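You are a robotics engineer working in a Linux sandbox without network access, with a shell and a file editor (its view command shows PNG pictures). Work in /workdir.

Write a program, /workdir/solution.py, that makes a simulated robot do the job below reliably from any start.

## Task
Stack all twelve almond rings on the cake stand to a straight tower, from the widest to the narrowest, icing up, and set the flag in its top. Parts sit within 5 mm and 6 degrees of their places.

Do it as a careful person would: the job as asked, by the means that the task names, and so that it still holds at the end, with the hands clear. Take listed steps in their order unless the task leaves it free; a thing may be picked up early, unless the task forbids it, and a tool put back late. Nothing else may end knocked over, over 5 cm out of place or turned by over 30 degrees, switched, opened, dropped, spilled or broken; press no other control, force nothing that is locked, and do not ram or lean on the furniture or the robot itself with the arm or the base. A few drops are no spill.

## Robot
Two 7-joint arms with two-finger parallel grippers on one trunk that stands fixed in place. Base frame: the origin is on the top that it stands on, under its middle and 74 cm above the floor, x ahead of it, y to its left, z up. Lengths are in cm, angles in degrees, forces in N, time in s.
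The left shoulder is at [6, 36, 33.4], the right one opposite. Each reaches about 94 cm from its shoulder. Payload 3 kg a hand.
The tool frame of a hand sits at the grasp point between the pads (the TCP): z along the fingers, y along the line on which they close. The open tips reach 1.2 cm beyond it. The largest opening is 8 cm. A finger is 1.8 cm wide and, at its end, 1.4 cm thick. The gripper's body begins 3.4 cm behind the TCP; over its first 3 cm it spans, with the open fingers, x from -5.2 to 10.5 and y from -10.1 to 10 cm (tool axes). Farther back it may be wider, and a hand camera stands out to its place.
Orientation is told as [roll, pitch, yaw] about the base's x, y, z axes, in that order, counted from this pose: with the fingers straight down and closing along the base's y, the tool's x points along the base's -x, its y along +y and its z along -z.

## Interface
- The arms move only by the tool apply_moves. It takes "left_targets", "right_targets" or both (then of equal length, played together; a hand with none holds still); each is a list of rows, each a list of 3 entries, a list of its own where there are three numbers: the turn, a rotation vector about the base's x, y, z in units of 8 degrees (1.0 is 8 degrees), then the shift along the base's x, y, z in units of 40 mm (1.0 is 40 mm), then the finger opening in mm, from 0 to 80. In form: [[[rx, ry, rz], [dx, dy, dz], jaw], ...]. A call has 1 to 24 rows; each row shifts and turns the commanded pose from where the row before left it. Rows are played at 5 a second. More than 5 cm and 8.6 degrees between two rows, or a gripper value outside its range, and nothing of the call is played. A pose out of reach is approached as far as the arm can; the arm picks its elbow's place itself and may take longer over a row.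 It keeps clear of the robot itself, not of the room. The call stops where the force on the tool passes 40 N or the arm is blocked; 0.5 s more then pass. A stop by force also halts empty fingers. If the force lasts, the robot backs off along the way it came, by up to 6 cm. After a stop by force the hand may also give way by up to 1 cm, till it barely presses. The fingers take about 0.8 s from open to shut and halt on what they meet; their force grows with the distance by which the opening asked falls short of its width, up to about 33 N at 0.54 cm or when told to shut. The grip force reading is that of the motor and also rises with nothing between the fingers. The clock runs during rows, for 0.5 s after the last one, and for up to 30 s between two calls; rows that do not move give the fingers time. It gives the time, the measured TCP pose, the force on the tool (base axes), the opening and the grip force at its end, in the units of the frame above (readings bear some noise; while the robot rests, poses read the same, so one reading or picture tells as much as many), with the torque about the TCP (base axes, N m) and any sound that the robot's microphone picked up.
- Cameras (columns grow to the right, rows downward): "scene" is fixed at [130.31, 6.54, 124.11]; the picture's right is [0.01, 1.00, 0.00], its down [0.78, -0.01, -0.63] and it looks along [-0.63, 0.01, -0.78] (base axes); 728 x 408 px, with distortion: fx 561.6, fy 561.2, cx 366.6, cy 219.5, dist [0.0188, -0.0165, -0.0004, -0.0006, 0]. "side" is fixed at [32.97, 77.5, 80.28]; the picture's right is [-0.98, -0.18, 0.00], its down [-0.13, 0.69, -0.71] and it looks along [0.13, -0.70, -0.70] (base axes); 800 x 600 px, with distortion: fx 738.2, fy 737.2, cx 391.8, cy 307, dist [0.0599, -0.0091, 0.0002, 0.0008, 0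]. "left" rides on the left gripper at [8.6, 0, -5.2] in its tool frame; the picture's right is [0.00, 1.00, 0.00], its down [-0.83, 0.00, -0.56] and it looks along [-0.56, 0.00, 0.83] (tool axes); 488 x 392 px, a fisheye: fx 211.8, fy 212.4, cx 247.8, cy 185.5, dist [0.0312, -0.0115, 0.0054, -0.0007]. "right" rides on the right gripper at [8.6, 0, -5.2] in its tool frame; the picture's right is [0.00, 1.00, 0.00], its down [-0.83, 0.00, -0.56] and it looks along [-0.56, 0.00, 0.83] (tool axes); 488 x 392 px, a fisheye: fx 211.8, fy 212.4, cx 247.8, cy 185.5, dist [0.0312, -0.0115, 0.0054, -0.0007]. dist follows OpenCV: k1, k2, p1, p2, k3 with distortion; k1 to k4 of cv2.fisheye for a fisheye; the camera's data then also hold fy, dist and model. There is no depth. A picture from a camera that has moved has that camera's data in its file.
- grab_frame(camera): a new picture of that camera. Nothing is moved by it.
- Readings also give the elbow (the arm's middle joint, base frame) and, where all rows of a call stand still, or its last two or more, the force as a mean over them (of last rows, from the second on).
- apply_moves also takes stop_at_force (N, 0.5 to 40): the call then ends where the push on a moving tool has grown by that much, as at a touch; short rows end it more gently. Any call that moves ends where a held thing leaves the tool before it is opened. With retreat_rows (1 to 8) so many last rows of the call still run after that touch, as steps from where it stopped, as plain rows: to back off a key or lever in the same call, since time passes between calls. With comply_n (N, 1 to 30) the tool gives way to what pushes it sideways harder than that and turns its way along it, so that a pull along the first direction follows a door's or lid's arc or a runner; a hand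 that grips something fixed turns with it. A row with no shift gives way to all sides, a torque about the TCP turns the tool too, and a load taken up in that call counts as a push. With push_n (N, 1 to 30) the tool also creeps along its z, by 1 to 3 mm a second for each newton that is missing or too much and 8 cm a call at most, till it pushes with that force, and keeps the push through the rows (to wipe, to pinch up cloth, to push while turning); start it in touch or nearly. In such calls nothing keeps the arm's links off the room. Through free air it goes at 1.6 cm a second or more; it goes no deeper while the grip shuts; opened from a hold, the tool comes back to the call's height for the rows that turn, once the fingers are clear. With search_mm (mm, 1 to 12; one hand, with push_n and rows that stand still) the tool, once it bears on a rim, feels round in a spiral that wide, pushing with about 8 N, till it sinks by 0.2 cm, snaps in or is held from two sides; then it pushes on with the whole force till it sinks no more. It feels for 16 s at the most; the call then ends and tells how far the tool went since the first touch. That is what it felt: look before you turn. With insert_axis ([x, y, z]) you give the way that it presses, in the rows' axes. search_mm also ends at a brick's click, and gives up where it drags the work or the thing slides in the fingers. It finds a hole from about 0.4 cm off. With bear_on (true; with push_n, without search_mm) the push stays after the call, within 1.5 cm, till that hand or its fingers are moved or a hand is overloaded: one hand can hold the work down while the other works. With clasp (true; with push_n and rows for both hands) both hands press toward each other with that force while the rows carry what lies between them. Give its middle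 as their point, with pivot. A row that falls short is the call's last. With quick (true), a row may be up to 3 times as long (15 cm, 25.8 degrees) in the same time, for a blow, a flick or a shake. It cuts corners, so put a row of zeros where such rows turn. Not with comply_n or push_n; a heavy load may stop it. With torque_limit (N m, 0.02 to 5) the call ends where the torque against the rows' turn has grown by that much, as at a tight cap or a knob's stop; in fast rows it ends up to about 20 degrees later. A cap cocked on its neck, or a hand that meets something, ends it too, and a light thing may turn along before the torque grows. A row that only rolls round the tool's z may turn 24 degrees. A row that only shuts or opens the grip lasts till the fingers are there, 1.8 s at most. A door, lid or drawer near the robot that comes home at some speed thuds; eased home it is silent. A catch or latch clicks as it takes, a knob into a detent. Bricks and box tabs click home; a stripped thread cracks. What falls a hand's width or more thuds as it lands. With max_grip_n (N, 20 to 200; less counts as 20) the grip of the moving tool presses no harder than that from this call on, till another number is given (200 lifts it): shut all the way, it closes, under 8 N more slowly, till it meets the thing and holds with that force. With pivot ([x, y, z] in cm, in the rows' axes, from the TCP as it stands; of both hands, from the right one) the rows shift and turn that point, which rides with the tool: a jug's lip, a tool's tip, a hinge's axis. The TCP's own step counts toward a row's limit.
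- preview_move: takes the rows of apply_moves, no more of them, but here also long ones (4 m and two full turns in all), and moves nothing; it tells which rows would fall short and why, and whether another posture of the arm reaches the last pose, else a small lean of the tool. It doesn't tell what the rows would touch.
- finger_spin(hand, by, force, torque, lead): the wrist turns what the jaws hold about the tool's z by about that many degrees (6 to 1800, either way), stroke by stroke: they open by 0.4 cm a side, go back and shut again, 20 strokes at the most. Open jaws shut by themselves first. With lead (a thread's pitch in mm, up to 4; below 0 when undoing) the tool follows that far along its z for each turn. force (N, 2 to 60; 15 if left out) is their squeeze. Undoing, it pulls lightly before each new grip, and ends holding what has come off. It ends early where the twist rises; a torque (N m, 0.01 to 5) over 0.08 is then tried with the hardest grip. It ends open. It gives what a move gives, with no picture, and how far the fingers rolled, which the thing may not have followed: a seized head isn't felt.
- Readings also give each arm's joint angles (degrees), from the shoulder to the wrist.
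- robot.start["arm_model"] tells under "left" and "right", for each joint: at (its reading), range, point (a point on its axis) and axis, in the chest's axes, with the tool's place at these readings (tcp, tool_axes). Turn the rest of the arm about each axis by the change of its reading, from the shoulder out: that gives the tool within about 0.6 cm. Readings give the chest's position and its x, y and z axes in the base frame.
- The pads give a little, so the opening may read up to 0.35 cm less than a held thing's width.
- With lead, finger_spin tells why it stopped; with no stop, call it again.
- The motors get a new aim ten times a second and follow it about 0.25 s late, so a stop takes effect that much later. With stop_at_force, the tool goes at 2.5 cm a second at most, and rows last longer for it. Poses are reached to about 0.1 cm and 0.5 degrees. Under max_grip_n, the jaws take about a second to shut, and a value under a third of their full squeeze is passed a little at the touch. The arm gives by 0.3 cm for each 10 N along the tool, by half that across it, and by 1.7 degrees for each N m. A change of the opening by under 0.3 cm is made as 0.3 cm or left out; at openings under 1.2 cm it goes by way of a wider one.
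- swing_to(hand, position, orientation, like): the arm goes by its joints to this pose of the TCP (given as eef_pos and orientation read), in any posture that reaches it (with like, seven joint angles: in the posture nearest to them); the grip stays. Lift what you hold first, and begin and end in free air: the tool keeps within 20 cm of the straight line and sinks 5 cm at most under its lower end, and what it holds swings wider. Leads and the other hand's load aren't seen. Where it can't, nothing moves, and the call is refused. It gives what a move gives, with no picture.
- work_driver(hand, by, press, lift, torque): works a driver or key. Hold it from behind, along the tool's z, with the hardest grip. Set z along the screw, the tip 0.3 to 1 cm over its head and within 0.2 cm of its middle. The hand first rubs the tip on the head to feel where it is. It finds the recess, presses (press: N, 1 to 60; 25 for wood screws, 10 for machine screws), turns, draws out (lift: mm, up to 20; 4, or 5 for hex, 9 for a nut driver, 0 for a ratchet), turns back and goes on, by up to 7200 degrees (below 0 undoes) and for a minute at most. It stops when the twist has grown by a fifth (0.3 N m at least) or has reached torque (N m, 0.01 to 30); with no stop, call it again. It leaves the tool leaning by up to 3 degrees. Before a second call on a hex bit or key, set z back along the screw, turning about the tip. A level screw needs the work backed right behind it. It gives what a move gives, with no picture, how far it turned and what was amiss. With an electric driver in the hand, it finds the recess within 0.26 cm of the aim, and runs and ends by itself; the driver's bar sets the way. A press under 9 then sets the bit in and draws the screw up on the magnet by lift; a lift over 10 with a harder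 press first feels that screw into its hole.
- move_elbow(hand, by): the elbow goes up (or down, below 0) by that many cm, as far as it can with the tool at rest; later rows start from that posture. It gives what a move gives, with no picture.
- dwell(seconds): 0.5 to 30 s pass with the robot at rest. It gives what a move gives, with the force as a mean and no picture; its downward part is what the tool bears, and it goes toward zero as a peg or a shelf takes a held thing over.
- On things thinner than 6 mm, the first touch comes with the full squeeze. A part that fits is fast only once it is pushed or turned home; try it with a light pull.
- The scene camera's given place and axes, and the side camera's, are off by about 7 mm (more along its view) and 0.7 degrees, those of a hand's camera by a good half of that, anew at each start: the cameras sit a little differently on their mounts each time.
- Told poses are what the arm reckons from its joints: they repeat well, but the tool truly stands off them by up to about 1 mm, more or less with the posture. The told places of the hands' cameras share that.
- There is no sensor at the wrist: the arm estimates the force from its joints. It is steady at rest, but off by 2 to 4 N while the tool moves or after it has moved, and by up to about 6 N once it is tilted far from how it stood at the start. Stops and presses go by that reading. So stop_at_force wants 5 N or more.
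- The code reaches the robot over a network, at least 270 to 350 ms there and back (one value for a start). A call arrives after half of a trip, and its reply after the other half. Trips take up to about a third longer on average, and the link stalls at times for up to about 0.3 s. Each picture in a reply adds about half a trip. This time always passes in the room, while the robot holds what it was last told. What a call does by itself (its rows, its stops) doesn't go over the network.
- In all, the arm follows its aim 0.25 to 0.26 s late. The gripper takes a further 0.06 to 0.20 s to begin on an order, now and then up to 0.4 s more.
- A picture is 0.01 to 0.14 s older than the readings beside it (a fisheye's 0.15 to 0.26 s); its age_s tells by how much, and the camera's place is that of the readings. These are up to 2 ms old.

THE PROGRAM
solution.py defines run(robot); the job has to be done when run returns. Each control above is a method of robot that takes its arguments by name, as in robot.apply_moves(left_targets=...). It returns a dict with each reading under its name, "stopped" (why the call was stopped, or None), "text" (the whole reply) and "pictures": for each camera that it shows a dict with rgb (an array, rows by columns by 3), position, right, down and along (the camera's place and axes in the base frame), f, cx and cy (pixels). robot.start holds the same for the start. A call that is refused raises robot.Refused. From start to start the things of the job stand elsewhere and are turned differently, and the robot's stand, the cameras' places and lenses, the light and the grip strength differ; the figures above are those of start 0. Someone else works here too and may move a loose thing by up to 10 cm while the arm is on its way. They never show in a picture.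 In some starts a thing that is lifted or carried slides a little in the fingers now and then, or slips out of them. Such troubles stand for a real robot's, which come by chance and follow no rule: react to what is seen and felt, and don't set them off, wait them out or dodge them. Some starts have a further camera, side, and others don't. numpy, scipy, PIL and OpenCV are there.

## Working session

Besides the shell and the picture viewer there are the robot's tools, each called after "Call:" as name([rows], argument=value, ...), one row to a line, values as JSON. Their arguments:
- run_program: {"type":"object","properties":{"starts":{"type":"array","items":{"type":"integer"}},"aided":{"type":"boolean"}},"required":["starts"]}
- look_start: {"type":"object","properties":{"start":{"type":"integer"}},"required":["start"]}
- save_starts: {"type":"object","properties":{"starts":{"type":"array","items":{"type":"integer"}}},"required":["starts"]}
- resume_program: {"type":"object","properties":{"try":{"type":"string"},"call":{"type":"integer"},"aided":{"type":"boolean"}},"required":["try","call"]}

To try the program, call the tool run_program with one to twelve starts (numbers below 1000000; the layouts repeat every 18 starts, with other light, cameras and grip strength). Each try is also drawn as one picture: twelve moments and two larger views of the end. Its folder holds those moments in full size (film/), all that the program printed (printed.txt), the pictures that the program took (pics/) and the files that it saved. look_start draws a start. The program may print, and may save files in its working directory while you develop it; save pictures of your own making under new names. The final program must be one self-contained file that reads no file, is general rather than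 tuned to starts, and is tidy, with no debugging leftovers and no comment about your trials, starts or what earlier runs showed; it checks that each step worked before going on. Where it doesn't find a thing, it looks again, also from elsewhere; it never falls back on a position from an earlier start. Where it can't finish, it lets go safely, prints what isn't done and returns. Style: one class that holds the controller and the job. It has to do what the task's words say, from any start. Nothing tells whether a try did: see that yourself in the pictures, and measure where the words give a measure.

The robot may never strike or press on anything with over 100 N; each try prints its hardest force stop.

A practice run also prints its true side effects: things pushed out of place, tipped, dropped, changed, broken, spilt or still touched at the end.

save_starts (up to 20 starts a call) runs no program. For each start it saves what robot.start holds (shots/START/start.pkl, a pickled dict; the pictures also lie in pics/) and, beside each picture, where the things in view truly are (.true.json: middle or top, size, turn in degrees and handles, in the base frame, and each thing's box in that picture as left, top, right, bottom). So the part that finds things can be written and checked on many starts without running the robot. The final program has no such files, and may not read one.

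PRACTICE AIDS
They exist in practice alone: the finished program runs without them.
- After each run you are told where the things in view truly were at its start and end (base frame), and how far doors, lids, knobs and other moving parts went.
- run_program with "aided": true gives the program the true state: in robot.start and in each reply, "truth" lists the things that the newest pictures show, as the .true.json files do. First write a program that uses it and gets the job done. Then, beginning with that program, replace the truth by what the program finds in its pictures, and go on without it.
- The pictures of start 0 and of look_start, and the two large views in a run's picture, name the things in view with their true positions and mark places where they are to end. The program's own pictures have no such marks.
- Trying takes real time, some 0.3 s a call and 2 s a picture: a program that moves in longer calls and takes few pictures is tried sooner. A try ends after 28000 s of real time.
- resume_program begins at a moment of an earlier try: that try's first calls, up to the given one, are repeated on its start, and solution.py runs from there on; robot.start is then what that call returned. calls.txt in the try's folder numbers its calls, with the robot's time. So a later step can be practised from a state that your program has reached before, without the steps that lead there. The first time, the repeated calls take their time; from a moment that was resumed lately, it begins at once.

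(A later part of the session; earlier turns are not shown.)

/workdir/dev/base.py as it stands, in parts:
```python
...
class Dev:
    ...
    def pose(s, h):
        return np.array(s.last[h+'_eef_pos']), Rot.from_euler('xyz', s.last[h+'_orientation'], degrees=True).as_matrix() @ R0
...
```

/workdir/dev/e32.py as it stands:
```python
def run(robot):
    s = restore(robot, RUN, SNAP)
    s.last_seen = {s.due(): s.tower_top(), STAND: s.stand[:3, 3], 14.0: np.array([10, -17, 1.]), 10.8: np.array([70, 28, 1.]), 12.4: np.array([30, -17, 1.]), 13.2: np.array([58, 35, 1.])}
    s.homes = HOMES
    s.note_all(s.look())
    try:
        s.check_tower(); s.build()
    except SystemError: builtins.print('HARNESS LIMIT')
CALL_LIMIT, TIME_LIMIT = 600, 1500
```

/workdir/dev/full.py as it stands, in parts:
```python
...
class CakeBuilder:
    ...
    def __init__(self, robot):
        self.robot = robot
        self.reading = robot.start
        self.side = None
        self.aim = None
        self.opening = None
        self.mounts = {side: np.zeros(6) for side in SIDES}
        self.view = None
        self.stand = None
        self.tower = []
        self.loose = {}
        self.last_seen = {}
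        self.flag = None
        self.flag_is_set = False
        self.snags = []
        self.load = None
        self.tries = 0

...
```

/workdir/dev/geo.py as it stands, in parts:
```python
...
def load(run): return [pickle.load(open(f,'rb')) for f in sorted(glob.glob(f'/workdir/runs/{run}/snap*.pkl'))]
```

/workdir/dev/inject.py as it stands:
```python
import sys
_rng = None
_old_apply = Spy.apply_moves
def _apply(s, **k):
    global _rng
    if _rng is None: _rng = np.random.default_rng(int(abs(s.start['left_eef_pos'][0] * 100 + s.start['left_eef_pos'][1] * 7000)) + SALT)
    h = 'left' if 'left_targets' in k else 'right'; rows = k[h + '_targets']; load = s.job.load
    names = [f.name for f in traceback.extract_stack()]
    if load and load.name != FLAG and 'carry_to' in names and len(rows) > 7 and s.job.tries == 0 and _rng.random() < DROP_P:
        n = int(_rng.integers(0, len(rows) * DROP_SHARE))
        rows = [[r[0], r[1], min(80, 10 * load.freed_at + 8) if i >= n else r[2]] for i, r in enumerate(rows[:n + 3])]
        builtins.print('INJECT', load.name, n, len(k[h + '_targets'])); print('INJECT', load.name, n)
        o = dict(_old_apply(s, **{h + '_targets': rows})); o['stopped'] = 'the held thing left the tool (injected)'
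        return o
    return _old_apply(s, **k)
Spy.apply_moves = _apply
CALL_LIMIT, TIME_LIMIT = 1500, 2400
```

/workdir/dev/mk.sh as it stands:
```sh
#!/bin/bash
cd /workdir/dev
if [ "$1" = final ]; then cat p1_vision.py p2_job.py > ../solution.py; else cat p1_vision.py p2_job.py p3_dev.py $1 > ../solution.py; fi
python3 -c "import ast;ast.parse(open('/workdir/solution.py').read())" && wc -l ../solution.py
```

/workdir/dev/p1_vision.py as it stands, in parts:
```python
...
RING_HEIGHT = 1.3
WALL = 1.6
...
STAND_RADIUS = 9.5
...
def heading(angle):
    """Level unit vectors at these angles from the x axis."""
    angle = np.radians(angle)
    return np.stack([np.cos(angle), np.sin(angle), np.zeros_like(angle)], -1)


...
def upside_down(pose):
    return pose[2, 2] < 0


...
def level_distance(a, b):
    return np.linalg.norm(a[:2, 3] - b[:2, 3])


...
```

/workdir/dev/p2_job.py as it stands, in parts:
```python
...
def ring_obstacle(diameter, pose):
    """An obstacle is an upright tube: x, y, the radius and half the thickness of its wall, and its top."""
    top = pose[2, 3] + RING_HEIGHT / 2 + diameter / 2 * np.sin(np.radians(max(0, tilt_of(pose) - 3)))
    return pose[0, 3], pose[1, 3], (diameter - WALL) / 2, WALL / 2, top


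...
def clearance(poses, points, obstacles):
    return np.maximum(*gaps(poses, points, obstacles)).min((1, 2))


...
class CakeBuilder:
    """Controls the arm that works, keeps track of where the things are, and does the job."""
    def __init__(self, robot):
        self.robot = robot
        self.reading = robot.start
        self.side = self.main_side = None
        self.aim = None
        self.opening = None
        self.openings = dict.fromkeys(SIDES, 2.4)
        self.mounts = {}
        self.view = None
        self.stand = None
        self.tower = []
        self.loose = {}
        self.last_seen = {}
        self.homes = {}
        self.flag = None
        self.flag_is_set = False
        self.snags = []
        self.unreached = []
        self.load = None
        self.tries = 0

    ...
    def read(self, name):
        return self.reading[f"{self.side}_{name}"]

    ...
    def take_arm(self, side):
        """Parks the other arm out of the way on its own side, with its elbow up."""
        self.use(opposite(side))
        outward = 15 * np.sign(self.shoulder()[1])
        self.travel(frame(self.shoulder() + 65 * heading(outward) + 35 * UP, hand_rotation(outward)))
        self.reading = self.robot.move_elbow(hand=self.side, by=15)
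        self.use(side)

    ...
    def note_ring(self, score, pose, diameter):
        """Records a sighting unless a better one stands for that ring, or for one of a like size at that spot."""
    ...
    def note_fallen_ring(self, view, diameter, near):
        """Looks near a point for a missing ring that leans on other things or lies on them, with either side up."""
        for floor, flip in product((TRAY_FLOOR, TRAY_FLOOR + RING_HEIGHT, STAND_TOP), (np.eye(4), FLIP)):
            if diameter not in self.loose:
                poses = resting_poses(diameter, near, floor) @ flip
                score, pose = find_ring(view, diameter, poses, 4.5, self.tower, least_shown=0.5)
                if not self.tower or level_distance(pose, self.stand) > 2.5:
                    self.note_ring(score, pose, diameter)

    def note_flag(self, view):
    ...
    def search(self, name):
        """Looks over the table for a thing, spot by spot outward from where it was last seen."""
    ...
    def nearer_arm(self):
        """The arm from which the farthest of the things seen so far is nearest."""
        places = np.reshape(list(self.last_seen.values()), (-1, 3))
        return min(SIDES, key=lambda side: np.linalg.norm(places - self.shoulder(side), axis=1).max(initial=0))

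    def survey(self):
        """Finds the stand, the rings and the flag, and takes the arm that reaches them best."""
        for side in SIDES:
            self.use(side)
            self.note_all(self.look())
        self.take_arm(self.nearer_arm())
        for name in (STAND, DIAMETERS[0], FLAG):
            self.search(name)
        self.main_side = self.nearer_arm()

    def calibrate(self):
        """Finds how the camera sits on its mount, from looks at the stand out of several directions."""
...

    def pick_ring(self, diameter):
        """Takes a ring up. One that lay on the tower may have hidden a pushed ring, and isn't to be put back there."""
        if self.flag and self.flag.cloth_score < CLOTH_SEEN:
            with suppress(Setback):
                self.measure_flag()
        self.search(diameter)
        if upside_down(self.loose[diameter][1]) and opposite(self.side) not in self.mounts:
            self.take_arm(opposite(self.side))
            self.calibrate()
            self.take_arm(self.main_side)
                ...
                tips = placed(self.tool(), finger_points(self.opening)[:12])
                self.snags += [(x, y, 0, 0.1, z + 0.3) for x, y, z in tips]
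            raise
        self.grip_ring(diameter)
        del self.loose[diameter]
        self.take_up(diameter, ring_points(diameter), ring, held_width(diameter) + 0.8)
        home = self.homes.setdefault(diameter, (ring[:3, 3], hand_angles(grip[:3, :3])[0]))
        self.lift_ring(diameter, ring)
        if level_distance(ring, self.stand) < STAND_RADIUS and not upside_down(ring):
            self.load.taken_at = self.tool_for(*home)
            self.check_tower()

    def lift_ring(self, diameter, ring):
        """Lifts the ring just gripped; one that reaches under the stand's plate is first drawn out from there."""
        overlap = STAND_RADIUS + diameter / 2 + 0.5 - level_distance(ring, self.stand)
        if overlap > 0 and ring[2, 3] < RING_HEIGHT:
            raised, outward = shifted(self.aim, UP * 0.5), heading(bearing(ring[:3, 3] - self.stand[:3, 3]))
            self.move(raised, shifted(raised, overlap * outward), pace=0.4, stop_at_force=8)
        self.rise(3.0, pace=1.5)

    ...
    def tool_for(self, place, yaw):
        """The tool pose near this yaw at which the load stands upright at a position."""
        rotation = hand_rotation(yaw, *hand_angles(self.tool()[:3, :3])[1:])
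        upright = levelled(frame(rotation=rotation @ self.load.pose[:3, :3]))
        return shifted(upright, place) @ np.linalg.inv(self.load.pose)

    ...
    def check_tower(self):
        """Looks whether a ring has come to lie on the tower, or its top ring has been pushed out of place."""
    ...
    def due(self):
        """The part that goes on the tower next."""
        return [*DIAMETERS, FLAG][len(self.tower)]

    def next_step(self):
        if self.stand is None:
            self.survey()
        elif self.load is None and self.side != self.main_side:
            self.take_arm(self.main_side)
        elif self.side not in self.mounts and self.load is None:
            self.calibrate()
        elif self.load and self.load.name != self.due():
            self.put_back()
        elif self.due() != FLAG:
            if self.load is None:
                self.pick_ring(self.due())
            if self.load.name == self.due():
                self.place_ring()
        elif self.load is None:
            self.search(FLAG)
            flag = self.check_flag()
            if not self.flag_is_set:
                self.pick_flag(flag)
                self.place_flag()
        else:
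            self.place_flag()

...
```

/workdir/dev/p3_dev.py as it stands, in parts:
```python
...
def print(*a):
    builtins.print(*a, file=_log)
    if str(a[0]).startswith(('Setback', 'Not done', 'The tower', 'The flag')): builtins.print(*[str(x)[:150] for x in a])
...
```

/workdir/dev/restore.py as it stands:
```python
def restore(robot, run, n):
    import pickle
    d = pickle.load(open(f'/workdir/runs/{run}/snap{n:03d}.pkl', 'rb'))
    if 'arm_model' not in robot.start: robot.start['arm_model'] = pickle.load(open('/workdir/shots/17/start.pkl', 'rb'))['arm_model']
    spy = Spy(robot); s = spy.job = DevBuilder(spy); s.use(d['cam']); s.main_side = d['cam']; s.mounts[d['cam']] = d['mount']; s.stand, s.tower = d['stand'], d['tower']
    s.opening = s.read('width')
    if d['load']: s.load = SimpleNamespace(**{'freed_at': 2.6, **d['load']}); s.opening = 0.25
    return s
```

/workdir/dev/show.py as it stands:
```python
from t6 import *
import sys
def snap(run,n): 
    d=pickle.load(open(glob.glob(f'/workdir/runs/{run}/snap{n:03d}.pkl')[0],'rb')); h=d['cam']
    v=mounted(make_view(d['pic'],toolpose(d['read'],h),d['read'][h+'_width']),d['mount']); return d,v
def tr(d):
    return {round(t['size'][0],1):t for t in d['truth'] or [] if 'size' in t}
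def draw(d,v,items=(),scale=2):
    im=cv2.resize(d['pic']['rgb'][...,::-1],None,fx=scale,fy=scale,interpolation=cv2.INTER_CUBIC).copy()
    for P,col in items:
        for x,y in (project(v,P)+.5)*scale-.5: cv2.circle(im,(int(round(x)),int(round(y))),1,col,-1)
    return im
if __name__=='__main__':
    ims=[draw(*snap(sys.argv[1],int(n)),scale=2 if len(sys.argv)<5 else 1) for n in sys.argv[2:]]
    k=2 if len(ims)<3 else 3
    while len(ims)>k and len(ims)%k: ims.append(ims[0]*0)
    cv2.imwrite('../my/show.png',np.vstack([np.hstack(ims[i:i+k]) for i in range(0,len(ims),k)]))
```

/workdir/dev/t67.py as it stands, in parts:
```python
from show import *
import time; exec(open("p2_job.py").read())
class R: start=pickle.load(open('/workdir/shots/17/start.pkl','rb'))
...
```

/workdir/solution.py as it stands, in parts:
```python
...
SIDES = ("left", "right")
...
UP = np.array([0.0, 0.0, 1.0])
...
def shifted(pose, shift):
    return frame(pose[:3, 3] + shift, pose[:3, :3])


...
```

```bash
cd /workdir/dev; python3 - <<'E'
s=open('p2_job.py').read()
for old,new in [('''                if not self.tower or level_distance(pose, self.stand) > 2.5:
                    self.note_ring(score, pose, diameter)
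''','''                if not self.tower or self.apart_from_tower(diameter, pose):
                    self.note_ring(score, pose, diameter)

    def apart_from_tower(self, diameter, pose):
        """Whether a ring can be in this pose, rather than being a likeness that the tower's own rings make."""
        core = (diameter - WALL) / 2 * heading(np.arange(0.0, 360, 15))
        tower = np.array([ring_obstacle(*ring) for ring in self.tower])
        return level_distance(pose, self.stand) > 2.5 and clearance(pose[None], core, tower)[0] > 0
'''),
('''        if level_distance(ring, self.stand) < STAND_RADIUS and not upside_down(ring):
            self.load.taken_at = self.tool_for(*home)
            self.check_tower()
''','''        if self.on_stand(diameter, ring):
            self.load.taken_at = self.tool_for(*home)
            if level_distance(ring, self.stand) < STAND_RADIUS:
                self.check_tower()
'''),
('''    def pick_ring(self, diameter):
''','''    def on_stand(self, diameter, ring):
        """Whether a ring lies or leans on the stand, icing up."""
        near = level_distance(ring, self.stand) < STAND_RADIUS + diameter / 2
        return near and ring[2, 3] > RING_HEIGHT and not upside_down(ring)

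    def next_ring(self):
        """The ring that is due, unless a smaller one has fallen on the stand and has to be taken away first."""
        for diameter in sorted(self.homes):
            if diameter < self.due():
                self.search(diameter)
                if self.on_stand(diameter, self.loose[diameter][1]):
                    return diameter
        return self.due()

    def pick_ring(self, diameter):
'''),
('''                self.pick_ring(self.due())
''','''                self.pick_ring(self.next_ring())
''')]:
    assert s.count(old)==1,old; s=s.replace(old,new)
open('p2_job.py','w').write(s)
E
f=../runs/083_start85/log.txt; n=$(grep -n "^INJECT" $f | head -1 | cut -d: -f1); sed -n "$((n)),$((n+16))p" $f | cut -c1-120
cat > t68.py <<'E'
from show import *
import time; exec(open("p2_job.py").read())
class R: start=pickle.load(open('/workdir/shots/17/start.pkl','rb'))
for n in (110,118):
    s=CakeBuilder(R); d,v=snap('083_start85',n); s.tower,s.stand=d['tower'],d['stand']
    s.note_fallen_ring(v,9.2,np.array([45,13,0.]) if n==110 else np.array([41.6,9.6,0])); print(n,s.loose)
E
timeout 500 python3 t68.py
```

```text
INJECT 12.4 8
      TRUE 13.2 [36.1, 11.7, 5.4] -> [36.9, 12.9, 5.4] tilt 0 yaw 36.0
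      TRUE 12.4 [27.2, -13.6, 4.0] -> [33.0, 5.0, 4.7] tilt 32 yaw 141.0
      mv#95 t150 11 [31.23, 6.27, 8.71] [0.2, -0.2, -48.5] w 3.19 0.1 F [0.0, -0.5, 1.1] q [82, 7, -30, 158, 12, 16, -7]
Setback: the move was cut short (the held thing left the tool (injected)).
      TRUE 12.4 [33.0, 5.0, 4.7] -> [32.8, 4.7, 4.5] tilt 34 yaw 141.0
      mv#96 t152 4 [31.21, 6.24, 8.7] [0.3, -0.1, -48.6] w 2.39 0.0 F [0.0, -0.5, 1.2] q [82, 7, -30, 158, 12, 16, -7] p
      mv#97 t153 3 [31.21, 6.24, 8.7] [0.3, -0.1, -48.6] w 2.9 0.1 F [-0.3, -0.6, 1.2] q [82, 7, -30, 158, 12, 16, -7] p
      TRUE 12.4 [32.8, 4.8, 4.5] -> [31.2, 1.0, 3.1] tilt 24 yaw 139.0
      mv#98 t155 5 [31.26, 6.26, 14.62] [0.3, -0.1, -48.6] w 2.9 0.1 F [0.6, 0.6, 0.6] q [86, -7, -38, 158, -10, 28, 8] 
      mv#100 t159 11 [36.75, 5.29, 15.08] [0.0, 20.0, -84.0] w 2.9 0.1 F [-0.4, 0.7, 0.1] q [86, 8, -37, 138, -8, 52, -3
      snap 25 ['check_tower', 'look_down_at']
    check_tower find_ring 0.46 (array([36.09, 11.61,  3.9 ]), np.float64(1.4))
    check_tower find_ring 0.94 (array([36.87, 12.8 ,  5.21]), np.float64(0.2))
    check_tower find_ring 0.64 (array([37.04, 12.9 ,  6.48]), np.float64(10.7))
The 13.2 cm ring is 1.40 cm and 0.2 degrees off its place.
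== ring 13.2
110 {}
118 {}
```

```bash
cd /workdir/dev; cat > plan.py <<'E'
RUN,SNAP,HOMES='083_start85',25,{14.0:(np.array([7.5,-15.7,1.05]),-100),13.2:(np.array([58.5,38.2,1.05]),-30),12.4:(np.array([27.2,-13.6,1.05]),-60)}
E
cat p1_vision.py p2_job.py p3_dev.py plan.py restore.py e32.py > ../solution.py
```

```text
(no output)
```

Call:
resume_program(try="083_start85", call=100, aided=true)

```text
start 85: the program ran to its end; ended at 647 s after 281 calls; force stops 0; side effects: none; picture: runs/084_start85/film.png
truly, at the start (base frame, cm): china cake stand middle [36.2, 11.7, 1.7], turned 46.0 degrees; almond ring middle [7.5, -15.7, 1.1], turned 50.0 degrees; almond ring middle [58.5, 38.2, 1.1], turned 84.0 degrees; almond ring middle [27.3, -13.5, 1.1], turned 124.0 degrees; almond ring middle [59.9, 18.5, 1.1], turned 158.0 degrees; almond ring middle [70.4, 29.0, 1.1], turned -165.0 degrees; almond ring middle [16.2, -2.7, 1.1], turned -125.0 degrees; almond ring middle [46.1, 28.1, 1.1], turned -52.0 degrees; almond ring middle [18.0, -27.1, 1.1], turned -51.0 degrees; almond ring middle [7.5, -15.7, 1.1], turned -14.0 degrees; almond ring middle [58.5, 38.2, 1.1], turned 20.0 degrees; almond ring middle [27.3, -13.5, 1.1], turned 60.0 degrees; almond ring middle [59.9, 18.5, 1.1], turned 94.0 degrees; marzipan top with flag middle [51.0, 20.5, 4.2], turned 57.0 degrees; almond ring tray middle [58.6, 28.3, 0.7], turned 47.0 degrees
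truly, at the end (base frame, cm): china cake stand middle [36.2, 11.7, 1.7], turned 46.0 degrees; almond ring middle [36.1, 11.7, 4.1], turned -130.0 degrees; almond ring middle [36.2, 11.7, 5.4], turned 23.0 degrees; almond ring middle [36.2, 11.7, 6.7], turned -139.0 degrees; almond ring middle [36.1, 11.6, 8.0], turned 132.0 degrees; almond ring middle [36.1, 11.7, 9.3], turned 171.0 degrees; almond ring middle [36.1, 11.7, 10.5], turned -87.0 degrees; almond ring middle [36.2, 11.7, 11.8], turned -79.0 degrees; almond ring middle [36.1, 11.7, 13.1], turned -81.0 degrees; almond ring middle [36.2, 11.7, 14.4], turned 35.0 degrees; almond ring middle [36.2, 11.7, 15.7], turned -25.0 degrees; almond ring middle [36.2, 11.7, 17.0], turned 93.0 degrees; almond ring middle [36.2, 11.7, 18.3], turned 70.0 degrees; marzipan top with flag middle [37.3, 12.8, 21.8], turned 45.0 degrees; almond ring tray middle [58.6, 28.2, 0.7], turned 47.0 degrees
truly, parts that move: pink cake box left front ear turns from 90 (shut) to 0 (open) degrees: -0 at the start, -0 to -0 on the way, -0 at the end; pink cake box right front ear turns from 90 (shut) to 0 (open) degrees: -0 at the start, -0 to -0 on the way, -0 at the end
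The flag is 23.68 cm and 0.4 degrees off its place.
The flag is 0.33 cm and 0.3 degrees off its place.
The tower stands and the flag is set.
```

```bash
cd /workdir/dev; grep "TRUE\|Setback\|^The\|==\|!!" ../runs/084_start85/log.txt | cut -c1-110 | head -22; grep -h "^The flag" ../runs/08[1-4]_*/log.txt | awk '$4<2{print $4}' | sort -n | tail -8 | tr '\n' ' '; cp p1_vision.py p1_v7.py; cp p2_job.py p2_v7.py; echo "SALT,DROP_P,DROP_SHARE=11,0.3,0.8" > plan.py; cat p1_vision.py p2_job.py p3_dev.py plan.py inject.py > ../solution.py
```

```text
The 13.2 cm ring is 1.41 cm and 0.2 degrees off its place.
== ring 12.4
      TRUE 12.4 [31.2, 1.0, 3.1] -> [31.0, 0.9, 5.9] tilt 24 yaw 138.0
      TRUE 12.4 [31.0, 0.9, 5.9] -> [27.2, -13.7, 4.0] tilt 1 yaw -155.0
      TRUE 12.4 [27.2, -13.7, 4.0] -> [27.2, -13.7, 1.1] tilt 0 yaw -155.0
   !! 259.9 stopped in row 9 (left hand): the force on the tool changed by as much as was asked; the commanded
== ring 13.2
      TRUE 13.2 [36.8, 12.8, 5.4] -> [36.8, 12.8, 8.4] tilt 0 yaw 36.0
      TRUE 13.2 [36.8, 12.8, 8.4] -> [42.4, 6.3, 13.2] tilt 20 yaw 0.0
      TRUE 13.2 [42.4, 6.3, 13.3] -> [36.1, 11.7, 6.9] tilt 0 yaw 23.0
The 14.0 cm ring is 0.08 cm and 0.2 degrees off its place.
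      TRUE 13.2 [36.1, 11.7, 6.9] -> [36.2, 11.7, 6.0] tilt 0 yaw 23.0
      TRUE 13.2 [36.2, 11.7, 6.0] -> [36.2, 11.7, 5.5] tilt 0 yaw 23.0
The 13.2 cm ring is 0.12 cm and 0.2 degrees off its place.
== ring 12.4
      TRUE 12.4 [27.1, -13.8, 1.1] -> [27.1, -13.8, 4.0] tilt 0 yaw -155.0
      TRUE 12.4 [27.1, -13.8, 4.0] -> [36.2, 11.8, 8.2] tilt 0 yaw -139.0
The 13.2 cm ring is 0.06 cm and 0.2 degrees off its place.
      TRUE 12.4 [36.2, 11.7, 8.2] -> [36.2, 11.7, 7.3] tilt 0 yaw -139.0
      TRUE 12.4 [36.2, 11.7, 7.3] -> [36.2, 11.7, 6.8] tilt 0 yaw -139.0
The 12.4 cm ring is 0.07 cm and 0.2 degrees off its place.
== ring 11.6
0.23 0.24 0.24 0.26 0.33 0.33 0.35 0.37 
```

Call:
run_program(starts=[66,77,78,79,80,81], aided=true)

```text
start 66: the program ran to its end; ended at 586 s after 373 calls; force stops 0; side effects: none; picture: runs/085_start66/film.png
truly, at the start (base frame, cm): china cake stand middle [36.0, -12.7, 1.7], turned 129.0 degrees; almond ring middle [60.3, -39.9, 1.1], turned 130.0 degrees; almond ring middle [9.6, 11.9, 1.1], turned 175.0 degrees; almond ring middle [61.6, -20.0, 1.1], turned -156.0 degrees; almond ring middle [29.2, 13.4, 1.1], turned -111.0 degrees; almond ring middle [18.7, 23.9, 1.1], turned -74.0 degrees; almond ring middle [49.0, -29.0, 1.1], turned -45.0 degrees; almond ring middle [18.8, 0.8, 1.1], turned 0.0 degrees; almond ring middle [72.1, -29.9, 1.1], turned 127.0 degrees; almond ring middle [60.3, -39.9, 1.1], turned 66.0 degrees; almond ring middle [9.6, 11.9, 1.1], turned 111.0 degrees; almond ring middle [61.6, -20.0, 1.1], turned 140.0 degrees; almond ring middle [29.2, 13.4, 1.1], turned -175.0 degrees; marzipan top with flag middle [27.4, 4.5, 4.2], turned 148.0 degrees; almond ring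 sheet middle [60.9, -30.4, 0.4], turned 130.0 degrees
truly, at the end (base frame, cm): china cake stand middle [36.0, -12.7, 1.7], turned 129.0 degrees; almond ring middle [35.9, -12.7, 4.1], turned 164.0 degrees; almond ring middle [36.0, -12.8, 5.4], turned 130.0 degrees; almond ring middle [36.1, -12.8, 6.7], turned -129.0 degrees; almond ring middle [36.0, -12.7, 8.0], turned -122.0 degrees; almond ring middle [36.1, -12.8, 9.3], turned 163.0 degrees; almond ring middle [36.0, -12.8, 10.5], turned -22.0 degrees; almond ring middle [36.1, -12.8, 11.8], turned -11.0 degrees; almond ring middle [36.0, -12.7, 13.1], turned 170.0 degrees; almond ring middle [36.1, -12.7, 14.4], turned 116.0 degrees; almond ring middle [36.0, -12.6, 15.7], turned 50.0 degrees; almond ring middle [36.1, -12.7, 17.0], turned 119.0 degrees; almond ring middle [36.0, -12.6, 18.3], turned 110.0 degrees; marzipan top with flag middle [35.2, -11.2, 21.8], turned 119.0 degrees; almond ring sheet middle [60.9, -30.4, 0.4], turned 130.0 degrees
INJECT 11.6 2 16
Setback: the move was cut short (the held thing left the tool (injected)).
INJECT 6.0 5 19
Setback: the move was cut short (the held thing left the tool (injected)).
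Setback: the move was cut short (stopped in row 5 (right hand): the force on the tool changed by as much as was asked; the commanded pose now lies on 
The flag is 24.90 cm and 0.8 degrees off its place.
The flag is 0.16 cm and 1.4 degrees off its place.
The tower stands and the flag is set.

start 77: the program ran to its end; ended at 727 s after 468 calls; force stops 0; side effects: none; picture: runs/085_start77/film.png
truly, at the start (base frame, cm): china cake stand middle [36.3, 5.8, 1.7], turned 46.0 degrees; almond ring middle [10.1, -17.7, 1.1], turned 46.0 degrees; almond ring middle [57.9, 37.3, 1.1], turned 87.0 degrees; almond ring middle [30.0, -16.9, 1.1], turned 120.0 degrees; almond ring middle [60.4, 17.8, 1.1], turned 161.0 degrees; almond ring middle [70.3, 28.9, 1.1], turned -162.0 degrees; almond ring middle [19.7, -5.4, 1.1], turned -129.0 degrees; almond ring middle [47.3, 27.7, 1.1], turned -88.0 degrees; almond ring middle [19.8, -29.9, 1.1], turned -55.0 degrees; almond ring middle [10.1, -17.7, 1.1], turned -18.0 degrees; almond ring middle [57.9, 37.3, 1.1], turned 23.0 degrees; almond ring middle [30.0, -16.9, 1.1], turned 56.0 degrees; almond ring middle [60.4, 17.8, 1.1], turned 97.0 degrees; marzipan top with flag middle [51.4, 19.3, 4.2], turned 60.0 degrees; almond ring tray middle [58.5, 27.5, 0.7], turned 50.0 degrees; almond ring sheet middle [19.5, -17.4, 0.4], turned 46.0 degrees
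truly, at the end (base frame, cm): china cake stand middle [36.3, 5.8, 1.7], turned 46.0 degrees; almond ring middle [36.3, 5.7, 4.1], turned 89.0 degrees; almond ring middle [36.2, 5.7, 5.4], turned 43.0 degrees; almond ring middle [36.4, 5.8, 6.7], turned 169.0 degrees; almond ring middle [36.2, 5.8, 8.0], turned 136.0 degrees; almond ring middle [36.3, 5.8, 9.3], turned 160.0 degrees; almond ring middle [36.3, 5.8, 10.5], turned -80.0 degrees; almond ring middle [36.4, 5.8, 11.8], turned -123.0 degrees; almond ring middle [36.3, 5.6, 13.1], turned -29.0 degrees; almond ring middle [36.4, 5.7, 14.4], turned 25.0 degrees; almond ring middle [36.3, 5.7, 15.7], turned -25.0 degrees; almond ring middle [36.3, 5.8, 17.0], turned 78.0 degrees; almond ring middle [36.4, 5.7, 18.3], turned 70.0 degrees; marzipan top with flag middle [37.5, 6.7, 21.8], turned 42.0 degrees; almond ring sheet middle [19.5, -17.4, 0.4], turned 46.0 degrees
INJECT 12.4 1 13
Setback: the move was cut short (the held thing left the tool (injected)).
INJECT 11.6 10 16
Setback: the move was cut short (the held thing left the tool (injected)).
Setback: the move was cut short (stopped in row 5 (left hand): the held thing left the tool; the commanded pose is now the measured one).
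Setback: the move was cut short (stopped in row 4 (left hand): the held thing left the tool; the commanded pose is now the measured one).
The flag is 25.72 cm and 1.1 degrees off its place.
The flag is 0.20 cm and 1.3 degrees off its place.
The tower stands and the flag is set.

start 78: the program ran to its end; ended at 580 s after 368 calls; force stops 0; side effects: none; picture: runs/085_start78/film.png
truly, at the start (base frame, cm): china cake stand middle [37.1, 6.7, 1.7], turned 45.0 degrees; almond ring middle [8.8, -15.1, 1.1], turned 47.0 degrees; almond ring middle [57.5, 37.3, 1.1], turned 90.0 degrees; almond ring middle [28.8, -13.9, 1.1], turned 121.0 degrees; almond ring middle [61.1, 17.9, 1.1], turned 164.0 degrees; almond ring middle [70.4, 29.4, 1.1], turned -159.0 degrees; almond ring middle [17.0, -2.4, 1.1], turned 62.0 degrees; almond ring middle [47.4, 27.1, 1.1], turned -85.0 degrees; almond ring middle [18.8, -27.0, 1.1], turned -54.0 degrees; almond ring middle [8.8, -15.1, 1.1], turned -17.0 degrees; almond ring middle [57.5, 37.3, 1.1], turned 26.0 degrees; almond ring middle [28.8, -13.9, 1.1], turned 57.0 degrees; almond ring middle [61.1, 17.9, 1.1], turned 100.0 degrees; marzipan top with flag middle [51.9, 18.9, 4.2], turned 63.0 degrees; almond ring tray middle [58.7, 27.4, 0.7], turned 53.0 degrees
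truly, at the end (base frame, cm): china cake stand middle [37.1, 6.7, 1.7], turned 45.0 degrees; almond ring middle [37.2, 6.7, 4.1], turned 90.0 degrees; almond ring middle [37.2, 6.7, 5.4], turned 38.0 degrees; almond ring middle [37.1, 6.7, 6.7], turned 142.0 degrees; almond ring middle [37.1, 6.7, 8.0], turned 141.0 degrees; almond ring middle [37.1, 6.8, 9.3], turned 155.0 degrees; almond ring middle [37.1, 6.8, 10.5], turned 114.0 degrees; almond ring middle [37.2, 6.7, 11.8], turned -137.0 degrees; almond ring middle [37.1, 6.7, 13.1], turned -18.0 degrees; almond ring middle [37.1, 6.7, 14.4], turned 32.0 degrees; almond ring middle [37.1, 6.8, 15.7], turned -20.0 degrees; almond ring middle [37.1, 6.8, 17.0], turned 82.0 degrees; almond ring middle [37.1, 6.7, 18.3], turned 129.0 degrees; marzipan top with flag middle [38.3, 7.8, 21.8], turned 43.0 degrees; almond ring sheet middle [18.3, -14.6, 0.4], turned 47.0 degrees
truly, parts that move: pink cake box left inner wall turns from 90 (shut) to 0 (open) degrees: 0 at the start, 0 to 0 on the way, 0 at the end; pink cake box left front ear turns from 90 (shut) to 0 (open) degrees: -0 at the start, -0 to -0 on the way, -0 at the end; pink cake box right inner wall turns from 90 (shut) to 0 (open) degrees: 0 at the start, 0 to 0 on the way, 0 at the end
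INJECT 13.2 13 21
Setback: the move was cut short (the held thing left the tool (injected)).
INJECT 9.2 9 18
Setback: the move was cut short (the held thing left the tool (injected)).
The flag is 24.95 cm and 0.9 degrees off its place.
The flag is 0.12 cm and 1.0 degrees off its place.
The tower stands and the flag is set.

start 79: the program ran to its end; ended at 1243 s after 622 calls; force stops 0; side effects: none; picture: runs/085_start79/film.png
truly, at the start (base frame, cm): china cake stand middle [38.4, 6.0, 1.7], turned 48.0 degrees; almond ring middle [9.2, -13.2, 1.1], turned 45.0 degrees; almond ring middle [58.7, 35.4, 1.1], turned 90.0 degrees; almond ring middle [29.1, -12.9, 1.1], turned 119.0 degrees; almond ring middle [62.0, 16.0, 1.1], turned 164.0 degrees; almond ring middle [71.5, 27.3, 1.1], turned -159.0 degrees; almond ring middle [19.2, -1.1, 1.1], turned -130.0 degrees; almond ring middle [48.5, 25.3, 1.1], turned -85.0 degrees; almond ring middle [18.2, -28.1, 1.1], turned -19.0 degrees; almond ring middle [9.2, -13.2, 1.1], turned -19.0 degrees; almond ring middle [58.7, 35.4, 1.1], turned 26.0 degrees; almond ring middle [29.1, -12.9, 1.1], turned 55.0 degrees; almond ring middle [62.0, 16.0, 1.1], turned 100.0 degrees; marzipan top with flag middle [52.9, 17.0, 4.2], turned 63.0 degrees; almond ring tray middle [59.8, 25.5, 0.7], turned 53.0 degrees
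truly, at the end (base frame, cm): china cake stand middle [38.4, 6.0, 1.7], turned 48.0 degrees; almond ring middle [38.4, 5.9, 4.1], turned 110.0 degrees; almond ring middle [38.4, 6.0, 5.4], turned 54.0 degrees; almond ring middle [38.4, 5.9, 6.7], turned -107.0 degrees; almond ring middle [38.4, 5.9, 8.0], turned -92.0 degrees; almond ring middle [38.3, 6.0, 9.3], turned 154.0 degrees; almond ring middle [38.4, 6.0, 10.5], turned -108.0 degrees; almond ring middle [38.4, 5.9, 11.8], turned -116.0 degrees; almond ring middle [38.4, 6.0, 13.1], turned 16.0 degrees; almond ring middle [38.3, 5.9, 14.4], turned 32.0 degrees; almond ring middle [38.4, 6.0, 15.7], turned -20.0 degrees; almond ring middle [38.4, 6.0, 17.0], turned 92.0 degrees; almond ring middle [38.3, 5.8, 18.3], turned 75.0 degrees; marzipan top with flag middle [38.7, 7.4, 21.8], turned 75.0 degrees; almond ring tray middle [59.8, 25.8, 0.7], turned 52.0 degrees; almond ring sheet middle [18.2, -13.6, 0.4], turned 45.0 degrees
INJECT 11.6 5 14
Setback: the move was cut short (the held thing left the tool (injected)).
INJECT 10.8 13 24
Setback: the move was cut short (the held thing left the tool (injected)).
INJECT 10.0 8 14
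Setback: the move was cut short (the held thing left the tool (injected)).
Setback: the move was cut short (stopped in row 3 (left hand): the force on the tool changed by as much as was asked; the commanded pose now lies on t
INJECT 12.4 3 8
Setback: the move was cut short (the held thing left the tool (injected)).
INJECT 7.6 1 21
Setback: the move was cut short (the held thing left the tool (injected)).
INJECT 6.0 6 16
Setback: the move was cut short (the held thing left the tool (injected)).
The flag is 24.52 cm and 0.0 degrees off its place.
The flag is 0.30 cm and 1.3 degrees off its place.
The tower stands and the flag is set.

start 80: the program ran to its end; ended at 727 s after 498 calls; force stops 0; side effects: none; picture: runs/085_start80/film.png
truly, at the start (base frame, cm): china cake stand middle [37.1, 6.7, 1.7], turned 45.0 degrees; almond ring middle [9.1, -16.1, 1.1], turned 51.0 degrees; almond ring middle [63.4, 34.4, 1.1], turned 69.0 degrees; almond ring middle [28.9, -13.7, 1.1], turned 125.0 degrees; almond ring middle [59.8, 15.1, 1.1], turned 143.0 degrees; almond ring middle [72.6, 22.5, 1.1], turned -180.0 degrees; almond ring middle [17.8, -3.0, 1.1], turned -124.0 degrees; almond ring middle [50.3, 28.5, 1.1], turned -106.0 degrees; almond ring middle [19.3, -24.2, 1.1], turned 148.0 degrees; almond ring middle [9.1, -16.1, 1.1], turned -13.0 degrees; almond ring middle [63.4, 34.4, 1.1], turned 5.0 degrees; almond ring middle [28.9, -13.7, 1.1], turned 61.0 degrees; almond ring middle [59.8, 15.1, 1.1], turned 79.0 degrees; marzipan top with flag middle [51.6, 19.2, 4.2], turned 42.0 degrees; almond ring tray middle [60.9, 24.8, 0.7], turned 32.0 degrees
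truly, at the end (base frame, cm): china cake stand middle [37.1, 6.7, 1.7], turned 45.0 degrees; almond ring middle [37.1, 6.7, 4.1], turned 73.0 degrees; almond ring middle [37.1, 6.6, 5.4], turned 31.0 degrees; almond ring middle [37.2, 6.7, 6.7], turned 147.0 degrees; almond ring middle [37.1, 6.7, 8.0], turned 118.0 degrees; almond ring middle [37.1, 6.7, 9.3], turned 141.0 degrees; almond ring middle [37.0, 6.7, 10.5], turned -44.0 degrees; almond ring middle [37.1, 6.7, 11.8], turned -144.0 degrees; almond ring middle [37.2, 6.7, 13.1], turned 97.0 degrees; almond ring middle [37.2, 6.6, 14.4], turned 30.0 degrees; almond ring middle [37.2, 6.6, 15.7], turned -35.0 degrees; almond ring middle [37.1, 6.7, 17.0], turned 72.0 degrees; almond ring middle [37.1, 6.6, 18.3], turned 60.0 degrees; marzipan top with flag middle [38.6, 7.4, 21.8], turned 28.0 degrees; almond ring sheet middle [18.5, -15.0, 0.4], turned 51.0 degrees
truly, parts that move: pink cake box left front ear turns from 90 (shut) to 0 (open) degrees: -0 at the start, -0 to -0 on the way, -0 at the end; pink cake box right front ear turns from 90 (shut) to 0 (open) degrees: -0 at the start, -0 to -0 on the way, -0 at the end; pink cake box front wall turns from 90 (shut) to 0 (open) degrees: 0 at the start, 0 to 0 on the way, 0 at the end
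INJECT 14.0 5 17
Setback: the move was cut short (the held thing left the tool (injected)).
INJECT 10.0 6 15
Setback: the move was cut short (the held thing left the tool (injected)).
INJECT 9.2 11 18
Setback: the move was cut short (the held thing left the tool (injected)).
Setback: the arm didn't reach its aim.
INJECT 6.8 1 24
Setback: the move was cut short (the held thing left the tool (injected)).
INJECT 6.0 7 15
Setback: the move was cut short (the held thing left the tool (injected)).
INJECT 5.2 6 16
Setback: the move was cut short (the held thing left the tool (injected)).
The flag is 24.71 cm and 0.8 degrees off its place.
The flag is 0.07 cm and 1.5 degrees off its place.
The tower stands and the flag is set.

start 81: the program ran to its end; ended at 570 s after 374 calls; force stops 0; side effects: none; picture: runs/085_start81/film.png
truly, at the start (base frame, cm): china cake stand middle [38.9, 6.6, 1.7], turned 51.0 degrees; almond ring middle [11.1, -17.5, 1.1], turned 49.0 degrees; almond ring middle [59.3, 37.0, 1.1], turned 90.0 degrees; almond ring middle [30.9, -15.8, 1.1], turned 123.0 degrees; almond ring middle [62.8, 17.7, 1.1], turned 164.0 degrees; almond ring middle [72.1, 29.2, 1.1], turned -159.0 degrees; almond ring middle [20.1, -4.7, 1.1], turned -126.0 degrees; almond ring middle [49.2, 26.9, 1.1], turned -85.0 degrees; almond ring middle [23.2, -29.5, 1.1], turned -141.0 degrees; almond ring middle [11.1, -17.5, 1.1], turned -15.0 degrees; almond ring middle [59.3, 37.0, 1.1], turned 26.0 degrees; almond ring middle [30.9, -15.8, 1.1], turned 59.0 degrees; almond ring middle [62.8, 17.7, 1.1], turned 100.0 degrees; marzipan top with flag middle [53.7, 18.7, 4.2], turned 63.0 degrees; almond ring tray middle [60.4, 27.2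, 0.7], turned 53.0 degrees
truly, at the end (base frame, cm): china cake stand middle [38.9, 6.6, 1.7], turned 51.0 degrees; almond ring middle [38.9, 6.6, 4.1], turned 104.0 degrees; almond ring middle [38.9, 6.6, 5.4], turned 48.0 degrees; almond ring middle [38.9, 6.6, 6.7], turned 150.0 degrees; almond ring middle [38.9, 6.5, 8.0], turned 140.0 degrees; almond ring middle [38.9, 6.6, 9.3], turned 171.0 degrees; almond ring middle [38.9, 6.5, 10.5], turned -91.0 degrees; almond ring middle [38.9, 6.6, 11.8], turned -118.0 degrees; almond ring middle [38.8, 6.6, 13.1], turned -110.0 degrees; almond ring middle [38.9, 6.6, 14.4], turned 32.0 degrees; almond ring middle [39.0, 6.5, 15.7], turned -20.0 degrees; almond ring middle [38.9, 6.5, 17.0], turned 82.0 degrees; almond ring middle [38.9, 6.5, 18.3], turned 70.0 degrees; marzipan top with flag middle [40.1, 7.7, 21.8], turned 44.0 degrees; almond ring sheet middle [20.5, -16.8, 0.4], turned 49.0 degrees
INJECT 10.0 1 14
Setback: the move was cut short (the held thing left the tool (injected)).
The flag is 24.84 cm and 0.6 degrees off its place.
The flag is 0.10 cm and 1.2 degrees off its place.
The tower stands and the flag is set.
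```

```bash
cd /workdir/dev; f=../runs/085_start79/log.txt; n=$(grep -n "^INJECT 11.6" $f | head -1 | cut -d: -f1); m=$(grep -n "^== ring 9.2" $f | head -1 | cut -d: -f1); sed -n "$((n)),$((m))p" $f | grep "TRUE\|Setback\|^The\|==\|!!\|INJECT\|STAND\|elbow\|mount" | sed 's/ q \[.*//; s/ F \[.*//; s/np.float64//; s/array//; s/ yaw.*//' | cut -c1-100 | head -110
```

```text
INJECT 11.6 5
      TRUE 11.6 [62.1, 15.9, 4.0] -> [50.4, 8.3, 1.1] tilt 5
Setback: the move was cut short (the held thing left the tool (injected)).
The 12.4 cm ring is 0.13 cm and 0.3 degrees off its place.
== ring 11.6
      TRUE 11.6 [50.3, 8.2, 1.1] -> [53.8, 8.8, 1.6] tilt 5
      TRUE 9.2 [48.5, 25.3, 1.1] -> [48.6, 25.6, 1.1] tilt 0
      TRUE 6.8 [58.8, 34.8, 1.1] -> [58.9, 35.1, 1.1] tilt 0
      TRUE 6.5 [53.1, 17.1, 4.2] -> [52.0, 17.7, 4.2] tilt 1
      TRUE 11.6 [53.8, 8.8, 1.6] -> [53.8, 8.8, 4.6] tilt 5
      TRUE 11.6 [53.8, 8.8, 4.6] -> [38.3, 6.0, 9.5] tilt 0
The 12.4 cm ring is 0.06 cm and 0.2 degrees off its place.
      TRUE 11.6 [38.3, 6.0, 9.5] -> [38.3, 6.1, 8.6] tilt 0
      TRUE 11.6 [38.3, 6.1, 8.6] -> [38.3, 6.1, 8.1] tilt 0
The 11.6 cm ring is 0.11 cm and 0.2 degrees off its place.
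== ring 10.8
      TRUE 10.8 [71.7, 27.5, 1.1] -> [71.7, 27.5, 4.0] tilt 0
INJECT 10.8 13
      TRUE 10.8 [71.7, 27.5, 4.0] -> [45.8, 24.0, 2.2] tilt 8
Setback: the move was cut short (the held thing left the tool (injected)).
The 11.6 cm ring is 0.16 cm and 0.5 degrees off its place.
== ring 10.8
      TRUE 10.8 [46.0, 24.0, 2.1] -> [46.0, 24.0, 5.1] tilt 10
      TRUE 10.8 [46.0, 24.0, 5.1] -> [38.4, 6.0, 10.8] tilt 0
The 11.6 cm ring is 0.12 cm and 0.4 degrees off its place.
      TRUE 10.8 [38.4, 6.0, 10.8] -> [38.4, 5.9, 9.9] tilt 0
      TRUE 10.8 [38.4, 5.9, 9.9] -> [38.4, 5.9, 9.3] tilt 0
The 10.8 cm ring is 0.06 cm and 0.3 degrees off its place.
== ring 10.0
      TRUE 10.0 [19.3, -1.2, 1.1] -> [19.3, -1.2, 4.0] tilt 0
INJECT 10.0 8
      TRUE 10.0 [19.3, -1.2, 4.0] -> [30.7, 1.4, 4.5] tilt 57
Setback: the move was cut short (the held thing left the tool (injected)).
The 10.8 cm ring is 0.15 cm and 0.4 degrees off its place.
== ring 10.0
      TRUE 11.6 [38.3, 6.1, 8.0] -> [38.7, 6.3, 8.0] tilt 0
      TRUE 10.8 [38.4, 5.9, 9.3] -> [38.7, 6.1, 9.3] tilt 0
      TRUE 10.0 [30.7, 1.4, 4.5] -> [30.7, 1.4, 4.4] tilt 53
      TRUE 12.4 [38.4, 6.0, 6.7] -> [38.8, 6.3, 6.7] tilt 0
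      TRUE 11.6 [38.7, 6.3, 8.0] -> [39.1, 6.6, 8.0] tilt 0
      TRUE 10.8 [38.7, 6.1, 9.3] -> [39.1, 6.4, 9.3] tilt 0
      TRUE 10.0 [30.7, 1.4, 4.4] -> [30.7, 1.3, 4.2] tilt 49
   !! 491.5 stopped in row 3 (left hand): the force on the tool changed by as much as was asked; the
Setback: the move was cut short (stopped in row 3 (left hand): the force on the tool changed by as m
The 10.8 cm ring is 0.92 cm and 0.1 degrees off its place.
== ring 10.0
      TRUE 10.0 [30.5, 1.4, 4.0] -> [30.5, 1.4, 7.0] tilt 45
      TRUE 10.0 [30.5, 1.4, 7.0] -> [42.9, 0.1, 16.9] tilt 32
The 10.8 cm ring is 1.15 cm and 0.1 degrees off its place.
      TRUE 10.0 [42.9, 0.1, 16.9] -> [19.1, -1.0, 4.0] tilt 2
      TRUE 10.0 [19.1, -1.0, 4.0] -> [19.1, -1.0, 1.2] tilt 1
   !! 541.2 stopped in row 9 (left hand): the force on the tool changed by as much as was asked; the
== ring 10.8
      TRUE 10.8 [39.5, 6.5, 9.3] -> [39.4, 6.6, 12.2] tilt 0
      TRUE 10.8 [39.4, 6.6, 12.2] -> [43.3, 0.0, 17.2] tilt 20
The 11.6 cm ring is 1.25 cm and 0.3 degrees off its place.
      TRUE 10.8 [43.3, 0.0, 17.1] -> [71.7, 27.5, 4.0] tilt 0
      TRUE 10.8 [71.7, 27.5, 4.0] -> [71.7, 27.5, 1.1] tilt 0
   !! 580.9 stopped in row 9 (left hand): the force on the tool changed by as much as was asked; the
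== ring 11.6
      TRUE 11.6 [39.5, 6.6, 8.0] -> [39.5, 6.7, 10.9] tilt 2
      TRUE 11.6 [39.5, 6.7, 10.9] -> [43.7, 0.1, 15.7] tilt 22
The 12.4 cm ring is 0.84 cm and 0.6 degrees off its place.
      TRUE 11.6 [43.7, 0.1, 15.7] -> [62.1, 16.0, 4.0] tilt 2
      TRUE 11.6 [62.1, 16.0, 4.0] -> [62.2, 16.0, 1.9] tilt 2
   !! 619.9 stopped in row 8 (left hand): the force on the tool changed by as much as was asked; the
      TRUE 11.6 [62.2, 16.0, 1.9] -> [62.1, 16.0, 1.1] tilt 0
      TRUE 5.2 [61.8, 15.8, 1.1] -> [62.2, 16.0, 1.1] tilt 0
== ring 12.4
      TRUE 12.4 [39.2, 6.4, 6.7] -> [39.2, 6.4, 9.6] tilt 0
      TRUE 12.4 [39.2, 6.4, 9.6] -> [33.4, -0.2, 14.5] tilt 20
INJECT 12.4 3
      TRUE 12.4 [33.4, -0.2, 14.5] -> [33.2, 0.2, 4.6] tilt 40
Setback: the move was cut short (the held thing left the tool (injected)).
The 13.2 cm ring is 0.10 cm and 0.3 degrees off its place.
== ring 12.4
      TRUE 12.4 [33.4, 0.1, 4.6] -> [33.4, 0.0, 7.6] tilt 40
      TRUE 12.4 [33.4, 0.0, 7.6] -> [33.3, -0.3, 14.4] tilt 27
The 13.2 cm ring is 0.15 cm and 0.7 degrees off its place.
      TRUE 12.4 [33.3, -0.3, 14.4] -> [38.4, 6.0, 8.2] tilt 0
The 13.2 cm ring is 0.04 cm and 0.3 degrees off its place.
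      TRUE 12.4 [38.4, 6.0, 8.2] -> [38.4, 6.0, 7.3] tilt 0
      TRUE 12.4 [38.4, 6.0, 7.3] -> [38.4, 5.9, 6.8] tilt 0
The 12.4 cm ring is 0.08 cm and 0.3 degrees off its place.
== ring 11.6
      TRUE 5.2 [62.2, 16.0, 1.1] -> [61.9, 15.7, 1.1] tilt 0
      TRUE 11.6 [62.2, 16.1, 1.1] -> [62.2, 16.0, 4.0] tilt 0
      TRUE 11.6 [62.2, 16.0, 4.0] -> [38.4, 6.0, 9.6] tilt 0
The 12.4 cm ring is 0.04 cm and 0.4 degrees off its place.
      TRUE 11.6 [38.4, 6.0, 9.6] -> [38.4, 5.9, 8.6] tilt 0
      TRUE 11.6 [38.4, 5.9, 8.6] -> [38.4, 5.9, 8.1] tilt 0
The 11.6 cm ring is 0.12 cm and 0.3 degrees off its place.
== ring 10.8
      TRUE 10.8 [71.8, 27.5, 1.1] -> [71.8, 27.5, 4.0] tilt 0
      TRUE 10.8 [71.8, 27.5, 4.1] -> [38.4, 6.1, 10.8] tilt 0
The 11.6 cm ring is 0.03 cm and 0.6 degrees off its place.
      TRUE 10.8 [38.4, 6.1, 10.8] -> [38.3, 6.0, 9.9] tilt 0
      TRUE 10.8 [38.3, 6.0, 9.9] -> [38.3, 6.0, 9.3] tilt 0
The 10.8 cm ring is 0.07 cm and 0.5 degrees off its place.
== ring 10.0
      TRUE 10.0 [19.2, -1.1, 1.1] -> [19.2, -1.1, 4.0] tilt 0
      TRUE 10.0 [19.2, -1.1, 4.0] -> [38.3, 5.9, 12.1] tilt 0
The 10.8 cm ring is 0.08 cm and 0.5 degrees off its place.
      TRUE 10.0 [38.3, 5.9, 12.1] -> [38.4, 6.0, 11.2] tilt 0
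      TRUE 10.0 [38.4, 6.0, 11.2] -> [38.4, 6.0, 10.7] tilt 1
The 10.0 cm ring is 0.06 cm and 0.3 degrees off its place.
== ring 9.2
```

```bash
cd /workdir/dev; python3 - <<'E'
s=open('p2_job.py').read()
for old,new in [('''shifted(raised, overlap * outward), pace''','''shifted(raised, overlap * outward + UP * 0.7), pace'''),
('''        self.side = self.main_side = None
''','''        self.side = None
        self.main_side = SIDES[0]
'''),
('''        self.take_arm(self.nearer_arm())
        for name in''','''        self.main_side = self.nearer_arm()
        self.take_arm(self.main_side)
        for name in''')]:
    assert s.count(old)==1,old; s=s.replace(old,new)
open('p2_job.py','w').write(s)
E
./mk.sh final; cd ..; awk 'length>120' solution.py | wc -l; grep -n "#" solution.py | cut -c1-120; grep -n -i "open(\|pickle\|truth\|start [0-9]\|trial\|debug\|todo" solution.py; grep -n "print(" solution.py | cut -c1-130; md5sum solution.py
```

```text
1579 ../solution.py
0
23:# Rings. The frame of a ring lies in its middle, with z toward the icing.
29:# Half a tooth of icing, from its inner tip outward: radius from the ring's edge, and height.
37:# Cake stand. Its frame lies in the middle of its top.
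43:# Flag. Its frame lies in the middle of the marzipan, with z up the stick and x along the cloth.
56:# Hand, in the tool frame.
66:# Handling.
82:# How far a part may be seen off its place: sideways, in height and in tilt.
86:# Scores from which a thing counts as seen.
98:# ---------------------------------------------------------------- geometry
179:# ---------------------------------------------------------------- pictures
281:# ---------------------------------------------------------------- line patterns: icing and circles
536:# ---------------------------------------------------------------- the flag
632:# ---------------------------------------------------------------- the hand and the room it needs
749:# ---------------------------------------------------------------- the job
791:    # ------------------------------------------------------------ arm
963:    # ------------------------------------------------------------ looking
1157:    # ------------------------------------------------------------ rings
1389:    # ------------------------------------------------------------ flag
1491:    # ------------------------------------------------------------ the whole job
757:    print(f"The {label(name)} is {np.linalg.norm(error):.2f} cm and {tilt_of(pose):.1f} degrees off its place.")
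1565:                print(f"Setback: {setback}.")
1573:            print("The tower stands and the flag is set.")
1575:            print(f"Not done: {len(DIAMETERS) - len(self.tower)} rings aren't stacked, and the flag isn't set.")
8820410806d6d07529fc670617a4f5df  solution.py
```

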